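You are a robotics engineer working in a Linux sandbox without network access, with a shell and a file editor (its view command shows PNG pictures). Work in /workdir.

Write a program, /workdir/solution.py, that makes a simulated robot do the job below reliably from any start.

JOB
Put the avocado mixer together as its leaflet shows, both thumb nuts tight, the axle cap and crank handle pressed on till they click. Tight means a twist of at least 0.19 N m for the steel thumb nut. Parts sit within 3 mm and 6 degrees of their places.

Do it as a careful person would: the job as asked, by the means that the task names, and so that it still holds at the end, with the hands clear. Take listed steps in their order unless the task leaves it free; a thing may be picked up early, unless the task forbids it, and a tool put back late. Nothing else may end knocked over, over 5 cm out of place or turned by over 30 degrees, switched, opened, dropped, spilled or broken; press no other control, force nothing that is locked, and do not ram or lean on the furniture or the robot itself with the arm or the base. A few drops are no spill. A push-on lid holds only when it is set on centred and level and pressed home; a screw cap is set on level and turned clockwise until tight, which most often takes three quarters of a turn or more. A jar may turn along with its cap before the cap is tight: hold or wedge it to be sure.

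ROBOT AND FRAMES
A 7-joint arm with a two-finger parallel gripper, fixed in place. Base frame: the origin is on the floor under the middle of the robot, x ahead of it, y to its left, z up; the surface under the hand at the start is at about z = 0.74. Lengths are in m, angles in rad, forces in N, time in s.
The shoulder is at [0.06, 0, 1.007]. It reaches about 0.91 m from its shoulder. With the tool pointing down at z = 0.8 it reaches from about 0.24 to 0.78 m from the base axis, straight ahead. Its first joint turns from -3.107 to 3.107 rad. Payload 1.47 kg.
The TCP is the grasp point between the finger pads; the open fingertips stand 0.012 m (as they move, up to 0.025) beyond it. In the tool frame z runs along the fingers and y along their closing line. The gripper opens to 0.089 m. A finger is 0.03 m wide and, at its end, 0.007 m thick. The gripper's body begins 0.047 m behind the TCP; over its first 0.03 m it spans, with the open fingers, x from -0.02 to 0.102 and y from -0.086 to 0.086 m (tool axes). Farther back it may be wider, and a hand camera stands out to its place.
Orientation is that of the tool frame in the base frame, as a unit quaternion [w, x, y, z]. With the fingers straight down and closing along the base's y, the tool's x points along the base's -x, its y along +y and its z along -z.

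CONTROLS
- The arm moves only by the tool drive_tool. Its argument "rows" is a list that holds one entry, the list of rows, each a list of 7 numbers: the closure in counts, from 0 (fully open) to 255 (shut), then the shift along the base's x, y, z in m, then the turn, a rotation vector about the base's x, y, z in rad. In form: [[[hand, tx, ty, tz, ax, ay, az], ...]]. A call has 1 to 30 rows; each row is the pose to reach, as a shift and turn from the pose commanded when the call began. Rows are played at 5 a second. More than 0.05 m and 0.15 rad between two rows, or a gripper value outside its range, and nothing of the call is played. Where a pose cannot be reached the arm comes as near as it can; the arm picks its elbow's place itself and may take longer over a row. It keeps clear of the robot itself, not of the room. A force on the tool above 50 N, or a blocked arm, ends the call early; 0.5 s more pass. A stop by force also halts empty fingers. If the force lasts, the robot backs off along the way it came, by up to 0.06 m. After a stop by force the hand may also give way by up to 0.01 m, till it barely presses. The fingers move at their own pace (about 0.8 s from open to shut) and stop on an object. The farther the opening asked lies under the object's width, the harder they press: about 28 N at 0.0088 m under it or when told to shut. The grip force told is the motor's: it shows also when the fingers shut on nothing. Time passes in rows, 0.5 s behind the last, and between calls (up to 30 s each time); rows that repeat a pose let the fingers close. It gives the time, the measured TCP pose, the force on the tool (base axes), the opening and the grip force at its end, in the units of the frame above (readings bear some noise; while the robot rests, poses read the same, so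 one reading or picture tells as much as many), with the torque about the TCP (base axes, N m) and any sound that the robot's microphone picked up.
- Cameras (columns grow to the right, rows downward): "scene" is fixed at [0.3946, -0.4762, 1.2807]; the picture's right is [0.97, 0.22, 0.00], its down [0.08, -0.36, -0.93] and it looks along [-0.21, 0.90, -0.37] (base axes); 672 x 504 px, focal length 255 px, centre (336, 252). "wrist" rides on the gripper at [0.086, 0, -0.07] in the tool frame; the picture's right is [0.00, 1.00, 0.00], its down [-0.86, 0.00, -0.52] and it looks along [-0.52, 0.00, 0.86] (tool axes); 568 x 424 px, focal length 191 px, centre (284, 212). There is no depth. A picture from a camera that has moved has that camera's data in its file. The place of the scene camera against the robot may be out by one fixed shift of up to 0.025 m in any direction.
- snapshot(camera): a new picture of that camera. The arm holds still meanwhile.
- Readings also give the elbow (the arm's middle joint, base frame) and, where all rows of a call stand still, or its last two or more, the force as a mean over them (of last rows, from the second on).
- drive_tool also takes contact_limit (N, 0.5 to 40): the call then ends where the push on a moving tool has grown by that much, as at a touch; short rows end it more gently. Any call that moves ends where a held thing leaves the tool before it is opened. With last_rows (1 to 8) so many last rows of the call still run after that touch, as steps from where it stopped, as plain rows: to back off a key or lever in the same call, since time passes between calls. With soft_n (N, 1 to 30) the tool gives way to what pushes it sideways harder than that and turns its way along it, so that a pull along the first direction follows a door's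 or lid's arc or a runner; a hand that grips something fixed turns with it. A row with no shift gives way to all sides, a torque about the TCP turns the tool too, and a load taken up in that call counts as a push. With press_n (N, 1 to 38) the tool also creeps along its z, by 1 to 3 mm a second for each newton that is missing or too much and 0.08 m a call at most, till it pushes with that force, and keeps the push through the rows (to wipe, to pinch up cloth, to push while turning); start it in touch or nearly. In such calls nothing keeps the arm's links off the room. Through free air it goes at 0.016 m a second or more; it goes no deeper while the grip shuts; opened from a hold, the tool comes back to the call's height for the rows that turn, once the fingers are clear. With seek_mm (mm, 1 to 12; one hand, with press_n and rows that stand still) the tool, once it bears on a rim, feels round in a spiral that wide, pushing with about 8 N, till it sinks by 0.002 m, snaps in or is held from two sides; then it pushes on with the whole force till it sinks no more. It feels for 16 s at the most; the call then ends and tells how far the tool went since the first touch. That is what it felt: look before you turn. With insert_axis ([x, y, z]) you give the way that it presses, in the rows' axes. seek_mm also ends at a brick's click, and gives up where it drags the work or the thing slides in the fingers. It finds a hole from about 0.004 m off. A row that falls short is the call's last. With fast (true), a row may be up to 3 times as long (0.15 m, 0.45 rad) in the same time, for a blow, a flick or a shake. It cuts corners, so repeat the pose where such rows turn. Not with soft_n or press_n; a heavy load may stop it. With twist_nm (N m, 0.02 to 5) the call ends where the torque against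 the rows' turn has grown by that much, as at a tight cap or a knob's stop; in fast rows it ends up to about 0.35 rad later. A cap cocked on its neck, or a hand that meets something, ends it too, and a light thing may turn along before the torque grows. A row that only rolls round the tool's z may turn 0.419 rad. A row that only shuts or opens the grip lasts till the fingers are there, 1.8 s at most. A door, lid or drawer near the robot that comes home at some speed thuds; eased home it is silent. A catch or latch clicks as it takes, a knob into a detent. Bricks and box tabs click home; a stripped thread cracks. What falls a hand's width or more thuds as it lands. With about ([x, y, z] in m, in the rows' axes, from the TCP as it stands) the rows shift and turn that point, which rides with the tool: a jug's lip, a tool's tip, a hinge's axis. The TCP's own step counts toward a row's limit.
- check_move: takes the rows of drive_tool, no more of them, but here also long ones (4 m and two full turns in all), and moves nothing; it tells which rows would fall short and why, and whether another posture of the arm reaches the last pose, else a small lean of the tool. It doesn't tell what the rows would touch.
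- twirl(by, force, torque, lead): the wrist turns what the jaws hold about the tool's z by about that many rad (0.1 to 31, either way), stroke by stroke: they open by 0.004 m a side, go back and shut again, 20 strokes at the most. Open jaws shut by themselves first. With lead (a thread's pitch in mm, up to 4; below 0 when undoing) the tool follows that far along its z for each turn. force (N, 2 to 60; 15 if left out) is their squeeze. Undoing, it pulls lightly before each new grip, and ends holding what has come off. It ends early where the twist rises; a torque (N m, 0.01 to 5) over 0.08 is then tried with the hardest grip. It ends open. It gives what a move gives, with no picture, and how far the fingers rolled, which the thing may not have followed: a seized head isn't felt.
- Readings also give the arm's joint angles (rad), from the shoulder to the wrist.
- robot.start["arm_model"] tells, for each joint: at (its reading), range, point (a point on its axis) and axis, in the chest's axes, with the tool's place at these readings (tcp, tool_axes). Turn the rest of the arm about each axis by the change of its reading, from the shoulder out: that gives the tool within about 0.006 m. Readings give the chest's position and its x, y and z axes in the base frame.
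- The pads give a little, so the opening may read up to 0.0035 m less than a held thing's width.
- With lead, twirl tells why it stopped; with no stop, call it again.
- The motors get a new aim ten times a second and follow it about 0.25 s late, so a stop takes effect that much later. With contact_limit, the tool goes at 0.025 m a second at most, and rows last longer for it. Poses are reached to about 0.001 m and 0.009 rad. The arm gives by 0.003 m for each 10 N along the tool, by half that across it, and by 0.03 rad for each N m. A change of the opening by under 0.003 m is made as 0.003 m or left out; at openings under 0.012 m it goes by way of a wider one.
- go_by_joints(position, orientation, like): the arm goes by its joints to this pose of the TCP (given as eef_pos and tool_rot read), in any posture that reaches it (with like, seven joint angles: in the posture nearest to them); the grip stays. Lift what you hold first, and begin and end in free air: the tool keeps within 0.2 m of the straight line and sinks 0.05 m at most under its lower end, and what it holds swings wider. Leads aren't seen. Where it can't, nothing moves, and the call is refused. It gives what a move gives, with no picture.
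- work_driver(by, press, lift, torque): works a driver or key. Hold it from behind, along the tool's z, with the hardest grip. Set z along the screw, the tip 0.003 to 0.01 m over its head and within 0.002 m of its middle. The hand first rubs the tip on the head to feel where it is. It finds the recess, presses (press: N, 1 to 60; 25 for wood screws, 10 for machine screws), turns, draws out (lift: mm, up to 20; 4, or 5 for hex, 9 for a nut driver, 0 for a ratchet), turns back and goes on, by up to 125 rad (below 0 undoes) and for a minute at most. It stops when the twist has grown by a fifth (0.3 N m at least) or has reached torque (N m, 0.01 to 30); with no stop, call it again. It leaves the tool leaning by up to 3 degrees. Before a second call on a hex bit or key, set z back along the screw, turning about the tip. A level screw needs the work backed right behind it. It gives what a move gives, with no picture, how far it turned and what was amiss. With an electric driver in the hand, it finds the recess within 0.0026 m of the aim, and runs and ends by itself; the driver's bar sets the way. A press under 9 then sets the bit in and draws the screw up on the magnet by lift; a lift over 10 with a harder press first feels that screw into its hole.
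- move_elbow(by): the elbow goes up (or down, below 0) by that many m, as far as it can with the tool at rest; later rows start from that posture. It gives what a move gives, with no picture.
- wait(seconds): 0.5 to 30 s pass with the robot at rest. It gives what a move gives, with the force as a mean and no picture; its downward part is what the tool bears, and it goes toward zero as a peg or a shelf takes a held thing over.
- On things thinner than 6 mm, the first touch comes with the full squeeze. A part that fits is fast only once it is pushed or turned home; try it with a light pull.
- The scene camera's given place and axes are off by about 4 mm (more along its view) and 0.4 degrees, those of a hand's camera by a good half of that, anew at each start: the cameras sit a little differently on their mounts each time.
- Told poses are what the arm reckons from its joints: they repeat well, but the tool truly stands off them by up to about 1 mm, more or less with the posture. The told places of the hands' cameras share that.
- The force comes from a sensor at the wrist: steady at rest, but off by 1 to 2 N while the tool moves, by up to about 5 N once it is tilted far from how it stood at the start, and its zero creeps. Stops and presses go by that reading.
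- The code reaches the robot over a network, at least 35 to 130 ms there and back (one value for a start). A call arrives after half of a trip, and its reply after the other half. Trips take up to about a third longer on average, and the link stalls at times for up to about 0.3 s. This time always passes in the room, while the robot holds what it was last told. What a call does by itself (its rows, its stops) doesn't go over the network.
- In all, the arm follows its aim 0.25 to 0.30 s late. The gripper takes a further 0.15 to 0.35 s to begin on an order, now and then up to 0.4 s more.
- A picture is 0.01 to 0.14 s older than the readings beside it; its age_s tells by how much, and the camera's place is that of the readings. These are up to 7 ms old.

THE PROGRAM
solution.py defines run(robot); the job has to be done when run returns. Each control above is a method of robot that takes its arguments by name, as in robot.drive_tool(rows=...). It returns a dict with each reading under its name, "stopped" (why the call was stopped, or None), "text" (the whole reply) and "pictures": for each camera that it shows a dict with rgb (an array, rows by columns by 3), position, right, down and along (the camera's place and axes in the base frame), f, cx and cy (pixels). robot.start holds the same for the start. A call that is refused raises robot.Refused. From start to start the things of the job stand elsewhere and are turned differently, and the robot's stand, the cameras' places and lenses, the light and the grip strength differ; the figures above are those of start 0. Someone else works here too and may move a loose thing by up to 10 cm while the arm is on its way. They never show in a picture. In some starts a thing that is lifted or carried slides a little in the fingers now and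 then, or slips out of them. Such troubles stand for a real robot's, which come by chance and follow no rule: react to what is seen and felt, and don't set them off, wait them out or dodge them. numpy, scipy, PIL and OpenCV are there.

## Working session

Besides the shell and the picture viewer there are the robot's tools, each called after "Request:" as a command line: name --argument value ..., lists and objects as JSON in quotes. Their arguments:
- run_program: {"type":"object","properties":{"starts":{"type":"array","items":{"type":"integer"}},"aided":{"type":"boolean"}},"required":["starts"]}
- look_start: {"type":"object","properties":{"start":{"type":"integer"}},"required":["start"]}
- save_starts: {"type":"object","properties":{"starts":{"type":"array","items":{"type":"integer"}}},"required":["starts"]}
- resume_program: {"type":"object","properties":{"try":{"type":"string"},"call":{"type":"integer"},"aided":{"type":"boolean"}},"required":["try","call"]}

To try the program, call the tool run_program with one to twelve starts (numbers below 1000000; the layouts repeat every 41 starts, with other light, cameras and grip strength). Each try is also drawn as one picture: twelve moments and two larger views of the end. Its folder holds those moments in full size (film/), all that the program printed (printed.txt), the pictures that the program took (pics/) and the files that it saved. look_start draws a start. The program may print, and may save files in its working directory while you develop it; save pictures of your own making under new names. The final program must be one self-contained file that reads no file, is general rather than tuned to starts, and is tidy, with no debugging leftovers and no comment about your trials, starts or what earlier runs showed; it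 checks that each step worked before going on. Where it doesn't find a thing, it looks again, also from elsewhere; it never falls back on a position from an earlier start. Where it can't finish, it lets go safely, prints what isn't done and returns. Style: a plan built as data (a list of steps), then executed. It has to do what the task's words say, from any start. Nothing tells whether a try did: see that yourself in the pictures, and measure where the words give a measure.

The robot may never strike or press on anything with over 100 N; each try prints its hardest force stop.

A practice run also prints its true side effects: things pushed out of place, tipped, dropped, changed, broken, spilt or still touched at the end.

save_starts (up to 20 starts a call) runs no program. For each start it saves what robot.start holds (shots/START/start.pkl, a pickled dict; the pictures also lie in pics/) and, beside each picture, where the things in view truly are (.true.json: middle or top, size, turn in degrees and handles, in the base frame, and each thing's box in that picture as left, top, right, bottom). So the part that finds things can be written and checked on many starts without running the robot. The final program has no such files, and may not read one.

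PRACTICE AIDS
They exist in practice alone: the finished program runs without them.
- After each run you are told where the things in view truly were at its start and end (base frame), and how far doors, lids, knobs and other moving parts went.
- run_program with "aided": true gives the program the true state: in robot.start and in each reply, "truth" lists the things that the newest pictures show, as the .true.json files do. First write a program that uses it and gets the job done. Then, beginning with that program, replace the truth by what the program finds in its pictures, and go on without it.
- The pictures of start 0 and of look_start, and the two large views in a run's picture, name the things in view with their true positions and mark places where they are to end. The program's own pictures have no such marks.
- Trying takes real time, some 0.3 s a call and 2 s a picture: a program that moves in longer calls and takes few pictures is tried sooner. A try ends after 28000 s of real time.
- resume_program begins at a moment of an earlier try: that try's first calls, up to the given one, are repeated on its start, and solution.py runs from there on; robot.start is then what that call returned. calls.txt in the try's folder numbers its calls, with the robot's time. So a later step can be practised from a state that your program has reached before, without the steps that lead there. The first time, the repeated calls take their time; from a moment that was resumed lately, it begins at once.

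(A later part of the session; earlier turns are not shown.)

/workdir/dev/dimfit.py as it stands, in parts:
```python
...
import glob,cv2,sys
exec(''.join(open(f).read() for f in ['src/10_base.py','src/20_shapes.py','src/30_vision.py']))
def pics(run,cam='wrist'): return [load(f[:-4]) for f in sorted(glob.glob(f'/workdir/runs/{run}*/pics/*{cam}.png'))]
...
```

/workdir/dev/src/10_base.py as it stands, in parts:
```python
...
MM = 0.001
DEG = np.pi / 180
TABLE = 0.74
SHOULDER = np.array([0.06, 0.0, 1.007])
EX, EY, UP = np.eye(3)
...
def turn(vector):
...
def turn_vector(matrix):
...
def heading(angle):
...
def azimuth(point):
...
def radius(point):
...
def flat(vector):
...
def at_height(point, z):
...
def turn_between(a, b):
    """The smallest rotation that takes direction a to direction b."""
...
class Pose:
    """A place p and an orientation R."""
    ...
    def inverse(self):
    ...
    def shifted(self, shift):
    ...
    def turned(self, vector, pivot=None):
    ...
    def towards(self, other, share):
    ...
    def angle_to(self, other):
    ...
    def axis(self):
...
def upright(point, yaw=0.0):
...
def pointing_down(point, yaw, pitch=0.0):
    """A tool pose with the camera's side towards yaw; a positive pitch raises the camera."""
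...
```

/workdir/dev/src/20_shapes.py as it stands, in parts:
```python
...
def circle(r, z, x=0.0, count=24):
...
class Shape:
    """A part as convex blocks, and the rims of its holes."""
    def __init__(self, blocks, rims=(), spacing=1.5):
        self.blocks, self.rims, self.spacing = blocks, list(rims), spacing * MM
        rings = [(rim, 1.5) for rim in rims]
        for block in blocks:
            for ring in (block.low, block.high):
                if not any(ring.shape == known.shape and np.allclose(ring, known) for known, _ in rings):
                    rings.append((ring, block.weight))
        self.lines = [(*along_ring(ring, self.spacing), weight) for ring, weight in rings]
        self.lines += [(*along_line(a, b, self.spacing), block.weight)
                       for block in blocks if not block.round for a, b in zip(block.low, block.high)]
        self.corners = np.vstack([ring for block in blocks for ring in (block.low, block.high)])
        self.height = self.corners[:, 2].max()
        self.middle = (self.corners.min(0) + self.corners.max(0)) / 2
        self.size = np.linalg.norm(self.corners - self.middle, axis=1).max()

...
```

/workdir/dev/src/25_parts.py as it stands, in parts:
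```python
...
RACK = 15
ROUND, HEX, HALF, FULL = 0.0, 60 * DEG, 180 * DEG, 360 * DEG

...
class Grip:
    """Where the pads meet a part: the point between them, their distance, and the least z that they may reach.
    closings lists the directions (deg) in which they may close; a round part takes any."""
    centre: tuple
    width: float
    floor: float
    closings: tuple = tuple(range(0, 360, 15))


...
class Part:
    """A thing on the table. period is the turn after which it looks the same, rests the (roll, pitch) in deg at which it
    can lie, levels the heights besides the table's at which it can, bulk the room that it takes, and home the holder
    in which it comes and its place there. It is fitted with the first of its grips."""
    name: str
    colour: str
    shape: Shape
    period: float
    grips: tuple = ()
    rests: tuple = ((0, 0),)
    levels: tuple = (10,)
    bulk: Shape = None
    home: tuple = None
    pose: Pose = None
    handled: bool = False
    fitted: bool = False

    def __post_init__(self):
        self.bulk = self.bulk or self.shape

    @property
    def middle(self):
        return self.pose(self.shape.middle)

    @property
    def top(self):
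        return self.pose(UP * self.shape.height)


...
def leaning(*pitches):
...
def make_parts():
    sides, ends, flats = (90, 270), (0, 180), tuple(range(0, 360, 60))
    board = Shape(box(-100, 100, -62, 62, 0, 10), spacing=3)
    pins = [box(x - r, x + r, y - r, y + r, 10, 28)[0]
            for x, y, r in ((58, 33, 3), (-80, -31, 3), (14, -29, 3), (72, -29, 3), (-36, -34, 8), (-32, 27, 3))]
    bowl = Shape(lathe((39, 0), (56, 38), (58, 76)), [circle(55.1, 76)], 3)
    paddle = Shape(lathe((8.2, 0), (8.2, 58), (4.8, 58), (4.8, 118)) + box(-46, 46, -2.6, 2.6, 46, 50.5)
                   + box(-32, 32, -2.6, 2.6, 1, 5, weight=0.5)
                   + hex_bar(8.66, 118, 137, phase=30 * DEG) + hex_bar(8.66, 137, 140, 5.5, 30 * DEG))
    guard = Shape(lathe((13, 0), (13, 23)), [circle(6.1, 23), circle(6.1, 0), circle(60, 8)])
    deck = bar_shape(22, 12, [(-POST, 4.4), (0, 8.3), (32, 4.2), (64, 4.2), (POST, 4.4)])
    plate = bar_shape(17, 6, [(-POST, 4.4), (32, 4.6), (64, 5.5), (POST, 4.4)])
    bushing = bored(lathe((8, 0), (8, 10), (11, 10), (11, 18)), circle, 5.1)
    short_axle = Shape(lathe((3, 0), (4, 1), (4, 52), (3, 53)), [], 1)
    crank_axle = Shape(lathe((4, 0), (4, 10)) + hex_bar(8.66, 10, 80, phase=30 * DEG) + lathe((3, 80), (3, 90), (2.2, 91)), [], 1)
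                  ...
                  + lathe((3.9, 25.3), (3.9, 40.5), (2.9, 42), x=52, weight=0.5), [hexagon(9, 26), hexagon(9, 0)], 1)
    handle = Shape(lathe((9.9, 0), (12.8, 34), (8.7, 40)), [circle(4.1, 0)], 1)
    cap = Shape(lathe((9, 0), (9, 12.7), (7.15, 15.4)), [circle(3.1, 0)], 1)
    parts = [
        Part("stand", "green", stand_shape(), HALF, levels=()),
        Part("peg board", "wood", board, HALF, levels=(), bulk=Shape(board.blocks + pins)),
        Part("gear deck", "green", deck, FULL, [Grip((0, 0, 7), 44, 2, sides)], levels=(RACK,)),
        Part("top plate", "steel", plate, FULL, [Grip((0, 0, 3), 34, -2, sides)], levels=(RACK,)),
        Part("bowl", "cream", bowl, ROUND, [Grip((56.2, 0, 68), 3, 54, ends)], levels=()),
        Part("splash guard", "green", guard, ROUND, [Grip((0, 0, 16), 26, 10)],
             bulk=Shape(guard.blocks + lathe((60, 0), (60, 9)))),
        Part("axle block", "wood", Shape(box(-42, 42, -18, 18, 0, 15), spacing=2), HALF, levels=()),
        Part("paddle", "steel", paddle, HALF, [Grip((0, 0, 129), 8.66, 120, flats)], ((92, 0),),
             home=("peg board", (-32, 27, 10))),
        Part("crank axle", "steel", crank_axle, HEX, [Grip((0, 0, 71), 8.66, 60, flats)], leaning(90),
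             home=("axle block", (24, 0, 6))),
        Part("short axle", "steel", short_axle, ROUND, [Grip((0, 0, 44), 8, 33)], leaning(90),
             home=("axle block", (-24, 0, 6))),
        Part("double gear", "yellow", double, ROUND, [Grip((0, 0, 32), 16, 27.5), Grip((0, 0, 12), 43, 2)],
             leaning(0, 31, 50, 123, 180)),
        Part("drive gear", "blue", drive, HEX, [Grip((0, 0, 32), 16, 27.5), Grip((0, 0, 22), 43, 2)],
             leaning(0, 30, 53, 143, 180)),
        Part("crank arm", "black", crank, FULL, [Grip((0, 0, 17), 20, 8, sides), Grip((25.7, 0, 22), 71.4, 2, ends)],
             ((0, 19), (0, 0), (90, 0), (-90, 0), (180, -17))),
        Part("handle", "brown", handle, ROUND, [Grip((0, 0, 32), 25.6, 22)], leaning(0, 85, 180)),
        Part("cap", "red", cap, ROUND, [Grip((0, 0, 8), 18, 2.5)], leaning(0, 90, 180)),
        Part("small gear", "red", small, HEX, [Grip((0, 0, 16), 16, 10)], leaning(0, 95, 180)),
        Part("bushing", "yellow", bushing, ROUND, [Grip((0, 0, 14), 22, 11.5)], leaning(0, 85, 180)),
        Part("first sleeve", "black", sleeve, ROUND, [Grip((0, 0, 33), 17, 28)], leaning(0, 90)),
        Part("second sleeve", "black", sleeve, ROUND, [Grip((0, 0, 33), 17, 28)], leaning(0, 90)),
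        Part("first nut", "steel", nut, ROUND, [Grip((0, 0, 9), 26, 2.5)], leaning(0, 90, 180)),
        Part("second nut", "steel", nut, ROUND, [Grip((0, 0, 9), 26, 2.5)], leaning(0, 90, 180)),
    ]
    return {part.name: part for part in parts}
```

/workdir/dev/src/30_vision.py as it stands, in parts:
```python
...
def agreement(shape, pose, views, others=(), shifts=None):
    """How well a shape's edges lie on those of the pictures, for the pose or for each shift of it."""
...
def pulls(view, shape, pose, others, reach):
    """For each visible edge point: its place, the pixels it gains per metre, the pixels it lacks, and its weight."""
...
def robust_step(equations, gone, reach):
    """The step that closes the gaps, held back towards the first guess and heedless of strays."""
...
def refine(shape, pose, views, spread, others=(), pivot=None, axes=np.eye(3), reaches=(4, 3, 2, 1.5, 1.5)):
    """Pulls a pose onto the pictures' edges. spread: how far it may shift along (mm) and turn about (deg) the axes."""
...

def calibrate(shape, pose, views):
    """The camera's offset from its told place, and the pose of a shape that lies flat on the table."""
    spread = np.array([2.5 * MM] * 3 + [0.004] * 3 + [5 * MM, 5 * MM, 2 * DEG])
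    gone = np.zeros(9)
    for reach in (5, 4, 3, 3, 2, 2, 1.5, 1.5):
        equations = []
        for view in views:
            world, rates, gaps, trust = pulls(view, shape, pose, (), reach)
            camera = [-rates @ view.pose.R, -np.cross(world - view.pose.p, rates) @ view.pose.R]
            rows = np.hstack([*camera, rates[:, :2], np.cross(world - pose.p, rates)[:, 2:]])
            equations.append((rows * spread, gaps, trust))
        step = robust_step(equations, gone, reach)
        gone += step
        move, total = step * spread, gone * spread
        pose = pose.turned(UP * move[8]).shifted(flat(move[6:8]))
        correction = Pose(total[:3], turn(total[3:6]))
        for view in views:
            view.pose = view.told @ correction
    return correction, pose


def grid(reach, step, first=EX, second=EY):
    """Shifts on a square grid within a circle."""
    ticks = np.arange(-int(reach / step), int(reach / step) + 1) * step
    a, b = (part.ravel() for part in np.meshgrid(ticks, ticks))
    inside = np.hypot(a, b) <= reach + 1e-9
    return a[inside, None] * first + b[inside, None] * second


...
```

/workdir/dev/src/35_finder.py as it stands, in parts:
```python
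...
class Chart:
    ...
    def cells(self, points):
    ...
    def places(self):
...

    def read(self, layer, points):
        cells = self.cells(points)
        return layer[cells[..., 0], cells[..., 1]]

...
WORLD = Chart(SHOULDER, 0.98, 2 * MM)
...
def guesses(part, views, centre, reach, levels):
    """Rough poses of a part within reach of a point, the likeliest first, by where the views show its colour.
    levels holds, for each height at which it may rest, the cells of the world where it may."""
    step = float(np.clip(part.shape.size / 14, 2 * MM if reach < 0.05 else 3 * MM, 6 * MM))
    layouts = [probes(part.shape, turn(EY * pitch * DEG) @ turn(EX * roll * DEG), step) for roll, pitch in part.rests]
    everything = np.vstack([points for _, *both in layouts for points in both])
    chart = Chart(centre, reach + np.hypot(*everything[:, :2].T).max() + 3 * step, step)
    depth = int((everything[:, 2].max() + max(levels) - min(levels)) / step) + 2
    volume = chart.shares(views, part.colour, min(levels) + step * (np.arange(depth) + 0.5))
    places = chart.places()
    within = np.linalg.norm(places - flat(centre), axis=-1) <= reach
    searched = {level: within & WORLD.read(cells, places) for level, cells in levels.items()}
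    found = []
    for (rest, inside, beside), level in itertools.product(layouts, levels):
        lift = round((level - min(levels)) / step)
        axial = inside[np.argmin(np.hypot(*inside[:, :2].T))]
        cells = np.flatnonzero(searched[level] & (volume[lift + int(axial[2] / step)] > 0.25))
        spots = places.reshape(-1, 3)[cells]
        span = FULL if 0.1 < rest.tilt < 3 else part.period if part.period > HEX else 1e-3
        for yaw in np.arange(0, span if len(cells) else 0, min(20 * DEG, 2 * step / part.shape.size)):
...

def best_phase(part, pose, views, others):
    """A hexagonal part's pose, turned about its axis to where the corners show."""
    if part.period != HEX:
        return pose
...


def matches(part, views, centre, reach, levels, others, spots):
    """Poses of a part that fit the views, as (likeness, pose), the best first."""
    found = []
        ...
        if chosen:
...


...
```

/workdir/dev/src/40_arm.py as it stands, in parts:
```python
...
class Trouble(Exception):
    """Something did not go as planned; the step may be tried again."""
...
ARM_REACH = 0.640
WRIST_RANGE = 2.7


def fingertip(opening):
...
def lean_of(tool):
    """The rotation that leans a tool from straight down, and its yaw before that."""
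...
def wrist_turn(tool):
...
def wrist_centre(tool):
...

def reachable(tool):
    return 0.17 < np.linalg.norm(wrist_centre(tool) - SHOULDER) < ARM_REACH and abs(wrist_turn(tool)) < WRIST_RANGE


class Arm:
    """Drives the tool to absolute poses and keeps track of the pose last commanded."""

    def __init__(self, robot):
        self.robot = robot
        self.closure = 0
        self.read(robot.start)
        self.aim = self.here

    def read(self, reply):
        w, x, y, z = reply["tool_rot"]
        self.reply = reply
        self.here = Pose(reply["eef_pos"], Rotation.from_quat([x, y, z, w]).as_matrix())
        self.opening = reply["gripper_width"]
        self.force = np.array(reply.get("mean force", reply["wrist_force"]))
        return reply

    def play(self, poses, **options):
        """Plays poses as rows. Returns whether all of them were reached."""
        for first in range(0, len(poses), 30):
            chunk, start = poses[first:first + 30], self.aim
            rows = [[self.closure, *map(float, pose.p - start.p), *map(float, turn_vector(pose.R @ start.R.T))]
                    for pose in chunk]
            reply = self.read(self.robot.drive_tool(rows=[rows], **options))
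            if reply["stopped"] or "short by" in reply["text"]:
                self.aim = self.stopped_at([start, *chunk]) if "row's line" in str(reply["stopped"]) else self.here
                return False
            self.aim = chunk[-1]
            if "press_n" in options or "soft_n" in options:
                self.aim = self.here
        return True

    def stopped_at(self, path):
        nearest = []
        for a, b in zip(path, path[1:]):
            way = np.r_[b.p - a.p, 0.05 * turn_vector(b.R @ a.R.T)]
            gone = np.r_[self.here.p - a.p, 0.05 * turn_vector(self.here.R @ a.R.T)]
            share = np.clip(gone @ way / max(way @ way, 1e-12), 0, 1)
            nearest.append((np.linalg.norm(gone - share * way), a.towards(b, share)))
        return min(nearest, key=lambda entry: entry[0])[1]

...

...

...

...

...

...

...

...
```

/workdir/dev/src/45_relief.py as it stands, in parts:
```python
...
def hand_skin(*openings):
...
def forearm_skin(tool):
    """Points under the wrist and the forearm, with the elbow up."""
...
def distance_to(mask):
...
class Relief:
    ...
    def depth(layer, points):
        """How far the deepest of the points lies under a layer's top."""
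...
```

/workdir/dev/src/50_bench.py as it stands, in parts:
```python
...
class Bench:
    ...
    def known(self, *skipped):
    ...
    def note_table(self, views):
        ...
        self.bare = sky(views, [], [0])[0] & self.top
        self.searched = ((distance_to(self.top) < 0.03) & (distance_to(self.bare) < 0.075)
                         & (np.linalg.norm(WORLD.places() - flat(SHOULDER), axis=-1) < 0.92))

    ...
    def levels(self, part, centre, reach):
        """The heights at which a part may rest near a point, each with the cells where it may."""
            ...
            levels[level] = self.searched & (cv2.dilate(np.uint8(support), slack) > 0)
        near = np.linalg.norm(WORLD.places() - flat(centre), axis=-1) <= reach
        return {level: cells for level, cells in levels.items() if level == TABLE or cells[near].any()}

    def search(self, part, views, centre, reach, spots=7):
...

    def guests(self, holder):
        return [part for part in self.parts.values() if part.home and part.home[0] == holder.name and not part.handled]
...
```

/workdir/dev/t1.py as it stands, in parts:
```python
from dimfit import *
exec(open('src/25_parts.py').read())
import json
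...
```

```bash
cd /workdir/dev; cut -c1-200 ../runs/017_start0/printed.txt | tail -12; python - <<'E'
s=open('src/40_arm.py').read()
a=s.index("class Arm:")
s=s[:a]+'''class Arm:
    """Drives the tool to absolute poses and keeps track of the pose last commanded."""

    def __init__(self, robot):
        self.robot = robot
        self.closure = self.settled = self.clicks = 0
        self.holding = False
        self.read(robot.start)
        self.aim = self.here

    def read(self, reply):
        w, x, y, z = reply["tool_rot"]
        self.reply, self.stop = reply, str(reply.get("stopped") or "")
        self.here = Pose(reply["eef_pos"], Rotation.from_quat([x, y, z, w]).as_matrix())
        self.opening = reply["gripper_width"]
        self.force = np.array(reply.get("mean force", reply["wrist_force"]))
        self.clicks += "click" in reply.get("text", "")
        return reply

    def play(self, poses, **options):
        """Plays poses as rows. Returns whether all of them were reached."""
        for first in range(0, len(poses), 30):
            chunk, start = poses[first:first + 30], self.aim
            rows = [[self.closure, *map(float, pose.p - start.p), *map(float, turn_vector(pose.R @ start.R.T))]
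                    for pose in chunk]
            reply = self.read(self.robot.drive_tool(rows=[rows], **options))
            self.aim = chunk[-1]
            if self.stop or "short by" in reply["text"] or "press_n" in options:
                self.aim = self.stopped_at([start, *chunk]) if "row's line" in self.stop else self.here
                self.settled = 0
                if self.holding and "left the tool" in self.stop:
                    raise Trouble("the part slipped out of the fingers")
                return False
        return True

    def stopped_at(self, path):
        nearest = []
        for a, b in zip(path, path[1:]):
            way = np.r_[b.p - a.p, 0.05 * turn_vector(b.R @ a.R.T)]
            gone = np.r_[self.here.p - a.p, 0.05 * turn_vector(self.here.R @ a.R.T)]
            share = np.clip(gone @ way / max(way @ way, 1e-12), 0, 1)
            nearest.append((np.linalg.norm(gone - share * way), a.towards(b, share)))
        return min(nearest, key=lambda entry: entry[0])[1]

    def line(self, goal, step=0.045, swing=0.14):
        return line(self.aim, goal, step, swing)

    def follow(self, poses):
        """A move through free air. Its end tells more of the commanded pose, which is in doubt after a stop."""
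        if not self.play(poses) and (self.stop or np.linalg.norm(self.here.p - poses[-1].p) > 4 * MM
                                     or self.here.angle_to(poses[-1]) > 0.05):
            raise Trouble(f"the arm did not get there ({self.stop or 'out of reach'})")
        self.settled += 1
        slack = np.linalg.norm(self.here.p - self.aim.p) > 2 * MM or self.here.angle_to(self.aim) > 0.015
        self.aim = self.aim.towards(self.here, 0.7 if slack else max(0.12, 1 / (self.settled + 1)))

    def move(self, goal):
        self.follow(self.line(goal))

    def touch(self, goal, force):
        """Goes towards the goal until the push grows by that force. Returns whether it got there."""
        return self.play(self.line(goal, 5 * MM, 0.05), contact_limit=force)

    def lift(self, height):
        """Straight up, gently, and as far as the reach allows."""
        goal = self.aim.shifted(UP * height)
        for _ in range(3):
            if self.touch(goal, 15) or "left the tool" not in self.stop:
                break

    def push(self, force, zero):
        """One step towards pressing down with that force and none to the side."""
        load = self.force - zero
        step = 0.8 * flat(load) / SIDE_STIFFNESS - UP * (force - load[2]) / DOWN_STIFFNESS
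        self.play([self.aim.shifted(step / 2)] + [self.aim.shifted(step)] * 4)

    def order_opening(self, opening):
        """The fingers will go to that opening with the next move."""
        self.closure = int(np.clip(round((89.5 * MM - opening) / (0.353 * MM)), 0, 255))
        self.opening = opening

    def set_opening(self, opening):
        self.order_opening(opening)
        self.play([self.aim])

    def rest(self, seconds=0.5):
        self.read(self.robot.wait(seconds=seconds))
        return self.force

    def raise_elbow(self):
        if abs(self.reply["joint angles"][2]) > 0.5:
            try:
                self.read(self.robot.move_elbow(by=0.2))
            except self.robot.Refused:
                pass
'''
a=s.index("def reachable("); b=s.index("class Arm:")
s=s[:a]+'''def stretch(tool):
    return np.linalg.norm(wrist_centre(tool) - SHOULDER)


def reachable(tool):
    return 0.17 < stretch(tool) < ARM_REACH and abs(wrist_turn(tool)) < WRIST_RANGE


def line(start, goal, step=0.045, swing=0.14):
    count = int(max(1, np.ceil(np.linalg.norm(goal.p - start.p) / step), np.ceil(start.angle_to(goal) / swing)))
    return [start.towards(goal, (i + 1) / count) for i in range(count)]


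def arc(start, goal):
    """Poses round the shoulder that keep the last joint within its range."""
    def polar(tool):
        return np.r_[azimuth(tool.p), radius(tool.p), tool.p[2], wrist_turn(tool),
                     turn_vector(lean_of(tool)[0]) @ turn(UP * azimuth(tool.p))]

    a, b = polar(start), polar(goal)
    change = np.abs(b - a)
    count = int(max(1, np.ceil(np.linalg.norm(change[:3] * (max(a[1], b[1]), 1, 1)) / 0.046),
                    np.ceil((change[0] + change[3] + 1.5 * np.linalg.norm(change[4:])) / 0.14)))
    poses = []
    for az, r, z, roll, *lean in np.linspace(a, b, count + 1)[1:]:
        level = pointing_down(at_height(SHOULDER + r * heading(az), z), az + roll)
        poses.append(level.turned(turn(UP * az) @ lean))
    return poses


def within_reach(tool):
    """The pose, drawn in as far as the reach asks."""
    while stretch(tool) > ARM_REACH and radius(tool.p) > 0.3:
        tool = tool.shifted(-0.004 * heading(azimuth(tool.p)))
    return tool


def climb(tool, height):
    """Poses from the tool's up to that height, the last of them first in line for a level move."""
    count = int(np.ceil(max(0, height - tool.p[2]) / 0.035))
    return [within_reach(Pose(at_height(tool.p, z), tool.R)) for z in np.linspace(tool.p[2], height, count + 1)[1:]]


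'''+s[b:]
s=s.replace("WRIST_RANGE = 2.7\n","WRIST_RANGE = 2.7\nDOWN_STIFFNESS, SIDE_STIFFNESS = 3300, 6700\n")
s=s.replace('"""Poses from the tool\'s up to that height, the last of them first in line for a level move."""','"""Poses straight up to that height, as far as the reach allows."""')
open('src/40_arm.py','w').write(s)

s=open('src/20_shapes.py').read()
s=s.replace('''        self.height = self.corners[:, 2].max()
''','''        self.skin = np.vstack([self.corners] + [points[::3] for points, _, _ in self.lines])
        self.height = self.corners[:, 2].max()
        self.peak = self.corners[self.corners[:, 2] == self.height].mean(0)
''')
open('src/20_shapes.py','w').write(s.rstrip()+'\n')

s=open('src/25_parts.py').read()
s=s.replace("self.pose(UP * self.shape.height)","self.pose(self.shape.peak)")
s=s.replace("    closings: tuple = tuple(range(0, 360, 15))","    closings: tuple = ALL_ROUND").replace("ROUND, HEX, HALF","ALL_ROUND = tuple(range(0, 360, 15))\nROUND, HEX, HALF",1)
a=s.index('    """A thing on the table.'); b=s.index("    name: str")
s=s[:a]+'''    """A thing on the table.

    period: the turn after which it looks the same.
    grips: how it is held for fitting; spare: other grips, to set it upright.
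    rests: the (roll, pitch) in deg at which it can lie; unless it comes in a holder, it is picked up from the first.
    levels: the heights besides the table's at which it can lie.
    bulk: the room that it takes, where that is more than its shape shows.
    home: the holder in which it comes, and its place there."""
'''+s[b:]
s=s.replace("    levels: tuple = (10,)\n","    spare: tuple = ()\n    levels: tuple = (10,)\n")
s=s.replace('''[Grip((56.2, 0, 68), 3, 54, ends)], levels=())''','''rim, levels=())''')
s=s.replace("    paddle = Shape(","    rim = [Grip(56.2 * heading(angle * DEG) + 68 * UP, 3, 50, (angle, angle + 180)) for angle in ALL_ROUND]\n    paddle = Shape(")
s=s.replace('''[Grip((0, 0, 32), 16, 27.5), Grip((0, 0, 12), 43, 2)],
             leaning(0, 31, 50, 123, 180)),''','''[Grip((0, 0, 32), 16, 27.5)], leaning(0, 31, 50, 123, 180),
             [Grip((0, 0, 12), 43, 2)]),''')
s=s.replace('''[Grip((0, 0, 32), 16, 27.5), Grip((0, 0, 22), 43, 2)],
             leaning(0, 30, 53, 143, 180)),''','''[Grip((0, 0, 32), 16, 27.5)], leaning(0, 30, 53, 143, 180),
             [Grip((0, 0, 22), 43, 2)]),''')
s=s.replace('''[Grip((0, 0, 17), 20, 8, sides), Grip((25.7, 0, 22), 71.4, 2, ends)],
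             ((0, 19), (0, 0), (90, 0), (-90, 0), (180, -17))),''','''[Grip((0, 0, 17), 20, 8, sides)],
             ((0, 19), (0, 0), (90, 0), (-90, 0), (180, -17)), [Grip((25.7, 0, 22), 71.4, 2, ends)]),''')
s=s.replace("Grip((0, 0, 33), 17, 28)","Grip((0, 0, 29), 17, 22)")
s=s.replace("    handled: bool = False\n","    seat: Pose = None\n    handled: bool = False\n").replace("    fitted: bool = False\n","    absent: list = field(default_factory=list)\n")
s=s.replace("    home: the holder in which it comes, and its place there.","    home: the holder in which it comes, and its place there.\n    seat: its place on the stand, once it is there.\n    absent: spots where it was looked for in vain.")
open('src/25_parts.py','w').write(s)

s=open('src/35_finder.py').read()
s=s.replace("def best_phase(",'''def lying(roll, pitch):
    return turn(EY * pitch * DEG) @ turn(EX * roll * DEG)


def best_phase(''').replace("turn(EY * pitch * DEG) @ turn(EX * roll * DEG), step) for roll, pitch in part.rests]","lying(*rest), step) for rest in part.rests]")
s=s.replace("def matches(",'''def measure(part, pose, views, others, levels):
    """The exact pose of a resting part; one that seems to stand flat is taken to do so."""
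    shape, spin = part.shape, 5 if part.period else 0.01
    pose = refine(shape, pose, views, (2, 2, 2, 5, 5, spin), others, axes=pose.R)
    pose = best_phase(part, pose, views, others)
    pose = refine(shape, pose, views, (1, 1, 1, 3, 3, spin), others, axes=pose.R, reaches=(2, 1.5, 1.5))
    if abs(pose.axis[2]) < np.cos(8 * DEG):
        return pose
    level = pose.turned(turn_vector(turn_between(pose.axis, UP * np.sign(pose.axis[2]))), pose(shape.middle))
    lowest = level(shape.corners)[:, 2].min()
    level = level.shifted(UP * (min(levels, key=lambda z: abs(z - lowest)) - lowest))
    level = refine(shape, level, views, (2, 2, 0.001, 0.001, 0.001, spin), others, reaches=(2, 1.5, 1.5))
    return level if agreement(shape, level, views, others) > 0.9 * agreement(shape, pose, views, others) else pose


def matches(''')
open('src/35_finder.py','w').write(s)

s=open('src/30_vision.py').read()
a=s.index("def calibrate("); b=s.index("def grid(")
s=s[:a]+'''def calibrate(things, views):
    """The camera's offset from its told place, by things whose poses are known roughly.
    things lists (shape, pose, spread), with the spread as in refine."""
    spreads = np.concatenate([np.repeat([2.5 * MM, 0.004], 3)] + [spread * np.repeat([MM, DEG], 3) for *_, spread in things])
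    poses, gone = [pose for _, pose, _ in things], np.zeros(len(spreads))
    for reach in (6, 5, 4, 3, 2, 2, 1.5, 1.5):
        equations = []
        for view, (k, (shape, *_)) in itertools.product(views, enumerate(things)):
            world, rates, gaps, trust = pulls(view, shape, poses[k], (), reach)
            rows = np.zeros((len(world), len(spreads)))
            rows[:, :6] = np.hstack([-rates @ view.pose.R, -np.cross(world - view.pose.p, rates) @ view.pose.R])
            rows[:, 6 * k + 6:6 * k + 12] = np.hstack([rates, np.cross(world - poses[k].p, rates)])
            equations.append((rows * spreads, gaps, trust))
        step = robust_step(equations, gone, reach)
        gone += step
        poses = [pose.turned(move[3:]).shifted(move[:3]) for pose, move in zip(poses, (step * spreads).reshape(-1, 6)[1:])]
        correction = Pose((gone * spreads)[:3], turn((gone * spreads)[3:6]))
        for view in views:
            view.pose = view.told @ correction
    return correction


'''+s[b:]
open('src/30_vision.py','w').write(s)

s=open('src/50_bench.py').read()
s=s.replace('''        near = np.linalg.norm(WORLD.places() - flat(centre), axis=-1) <= reach
        return {level: cells for level, cells in levels.items() if level == TABLE or cells[near].any()}
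''','''        wanted = WORLD.around(centre, reach)
        for spot in part.absent:
            wanted &= ~WORLD.around(spot, max(20 * MM, 0.7 * part.shape.size))
        return {level: cells & wanted for level, cells in levels.items() if level == TABLE or cells[wanted].any()}
''')
s=s.replace('''        self.searched = ((distance_to(self.top) < 0.03) & (distance_to(self.bare) < 0.075)
                         & (np.linalg.norm(WORLD.places() - flat(SHOULDER), axis=-1) < 0.92))''','''        self.searched = (distance_to(self.top) < 0.03) & (distance_to(self.bare) < 0.075) & WORLD.around(SHOULDER, 0.92)''')
s=s.replace("    def guests(self",'''    def move_stand(self, pose):
        """Notes a new pose of the stand, with all that is fitted to it."""
        shift = pose @ self.stand.pose.inverse()
        for part in self.known():
            if part.seat or part is self.stand:
                part.pose = shift @ part.pose

    def guests(self''')
open('src/50_bench.py','w').write(s)
s=open('src/35_finder.py').read()
s=s.replace("    def read(self, layer",'''    def around(self, centre, reach):
        mask = np.zeros((self.side, self.side), np.uint8)
        return cv2.circle(mask, self.cells(centre)[::-1].tolist(), round(reach / self.step), 1, -1) > 0

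    def read(self, layer''')
s=s.replace("    within = np.linalg.norm(places - flat(centre), axis=-1) <= reach\n    searched = {level: within & WORLD.read(cells, places)","    searched = {level: chart.around(centre, reach) & WORLD.read(cells, places)")
open('src/35_finder.py','w').write(s)
E
cat > src/55_pilot.py <<'E'


class Pilot:
    """Takes the hand, and the part in it, over all that stands on the table."""

    def __init__(self, arm, bench):
        self.arm, self.bench = arm, bench
        self.part = self.hold = None

    def carry(self, part, hold=None):
        """Notes the part in the fingers, or None, and its pose in the tool frame."""
        self.part, self.hold, self.arm.holding = part, hold, part is not None

    def skin(self):
        return np.vstack([hand_skin(self.arm.opening)] + ([self.hold(self.part.bulk.skin)] if self.part else []))

    def clear_height(self, poses):
        relief, skin = self.bench.relief(), self.skin()
        return max(pose.p[2] + relief.depth(relief.wide, np.vstack([pose(skin), forearm_skin(pose)])) for pose in poses) + 12 * MM

    def route(self, goal):
        """The way up to a safe height and round to the goal, and the way down to it."""
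        start = self.arm.aim
        height = min(start.p[2], goal.p[2])
        up, down = [start], [goal]
        for _ in range(2):
            height = min(max(height, self.clear_height([up[-1]] + arc(up[-1], down[-1]))), CEILING)
            up, down = [start] + climb(start, height), [goal] + climb(goal, height)
        return up[1:] + [within_reach(pose) for pose in arc(up[-1], down[-1])], down[-2::-1]

    def go(self, goal):
        across, down = self.route(goal)
        self.arm.follow(across + down)

    def go_over(self, goal):
        self.arm.follow(self.route(goal)[0])
        self.arm.raise_elbow()
E
sed -i 's/^WRIST_RANGE = 2.7$/WRIST_RANGE = 2.7\nCEILING = 1.15/' src/40_arm.py
```

```text
tight yaw 113.4 [0.34 0.23 0.20 0.15 0.18] w=25.7 None [(-106.0, 0.914)]
open yaw 112.8 [-0.01 -0.01] w=33.5 None [(-106.0, 0.914)]
.0, 0.0], [0.0, 0.0, 1.0]]
fingers rolled: 0.367
strokes: 2
stopped: the twist at the wrist rose to the torque asked for
twirl yaw 84.6 [-0.01 -0.01] w=38.3 None [(-107.0, 0.914)]
n: [-0.0, -0.0, 1.0072]
chest axes: [[1.0, 0.0, 0.0], [0.0, 1.0, 0.0], [0.0, 0.0, 1.0]]
fingers rolled: 1.501
strokes: 2
twirl yaw -1.5 [-0.02 -0.02] w=38.3 None [(-108.0, 0.914)]
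```

```bash
cd /workdir; ls dev dev/src; wc -l dev/src/*.py
```

```text
dev:
build.py
cal0.pkl
d1.py
d2.py
dimfit.py
lay.py
leaf.py
m1.py
motion0.py
src
t1.py
t_b.py
t_mech.py
t_survey.py
tb.py
tf.py
util.py
v1.py
v2.py
v3.py
v4.py
v5.py
v6.py
v7.py
v8.py
v9.py

dev/src:
10_base.py
20_shapes.py
25_parts.py
30_vision.py
35_finder.py
40_arm.py
45_relief.py
50_bench.py
55_pilot.py
  120 dev/src/10_base.py
  116 dev/src/20_shapes.py
  137 dev/src/25_parts.py
  196 dev/src/30_vision.py
  191 dev/src/35_finder.py
  181 dev/src/40_arm.py
  123 dev/src/45_relief.py
   98 dev/src/50_bench.py
   37 dev/src/55_pilot.py
 1199 total
```

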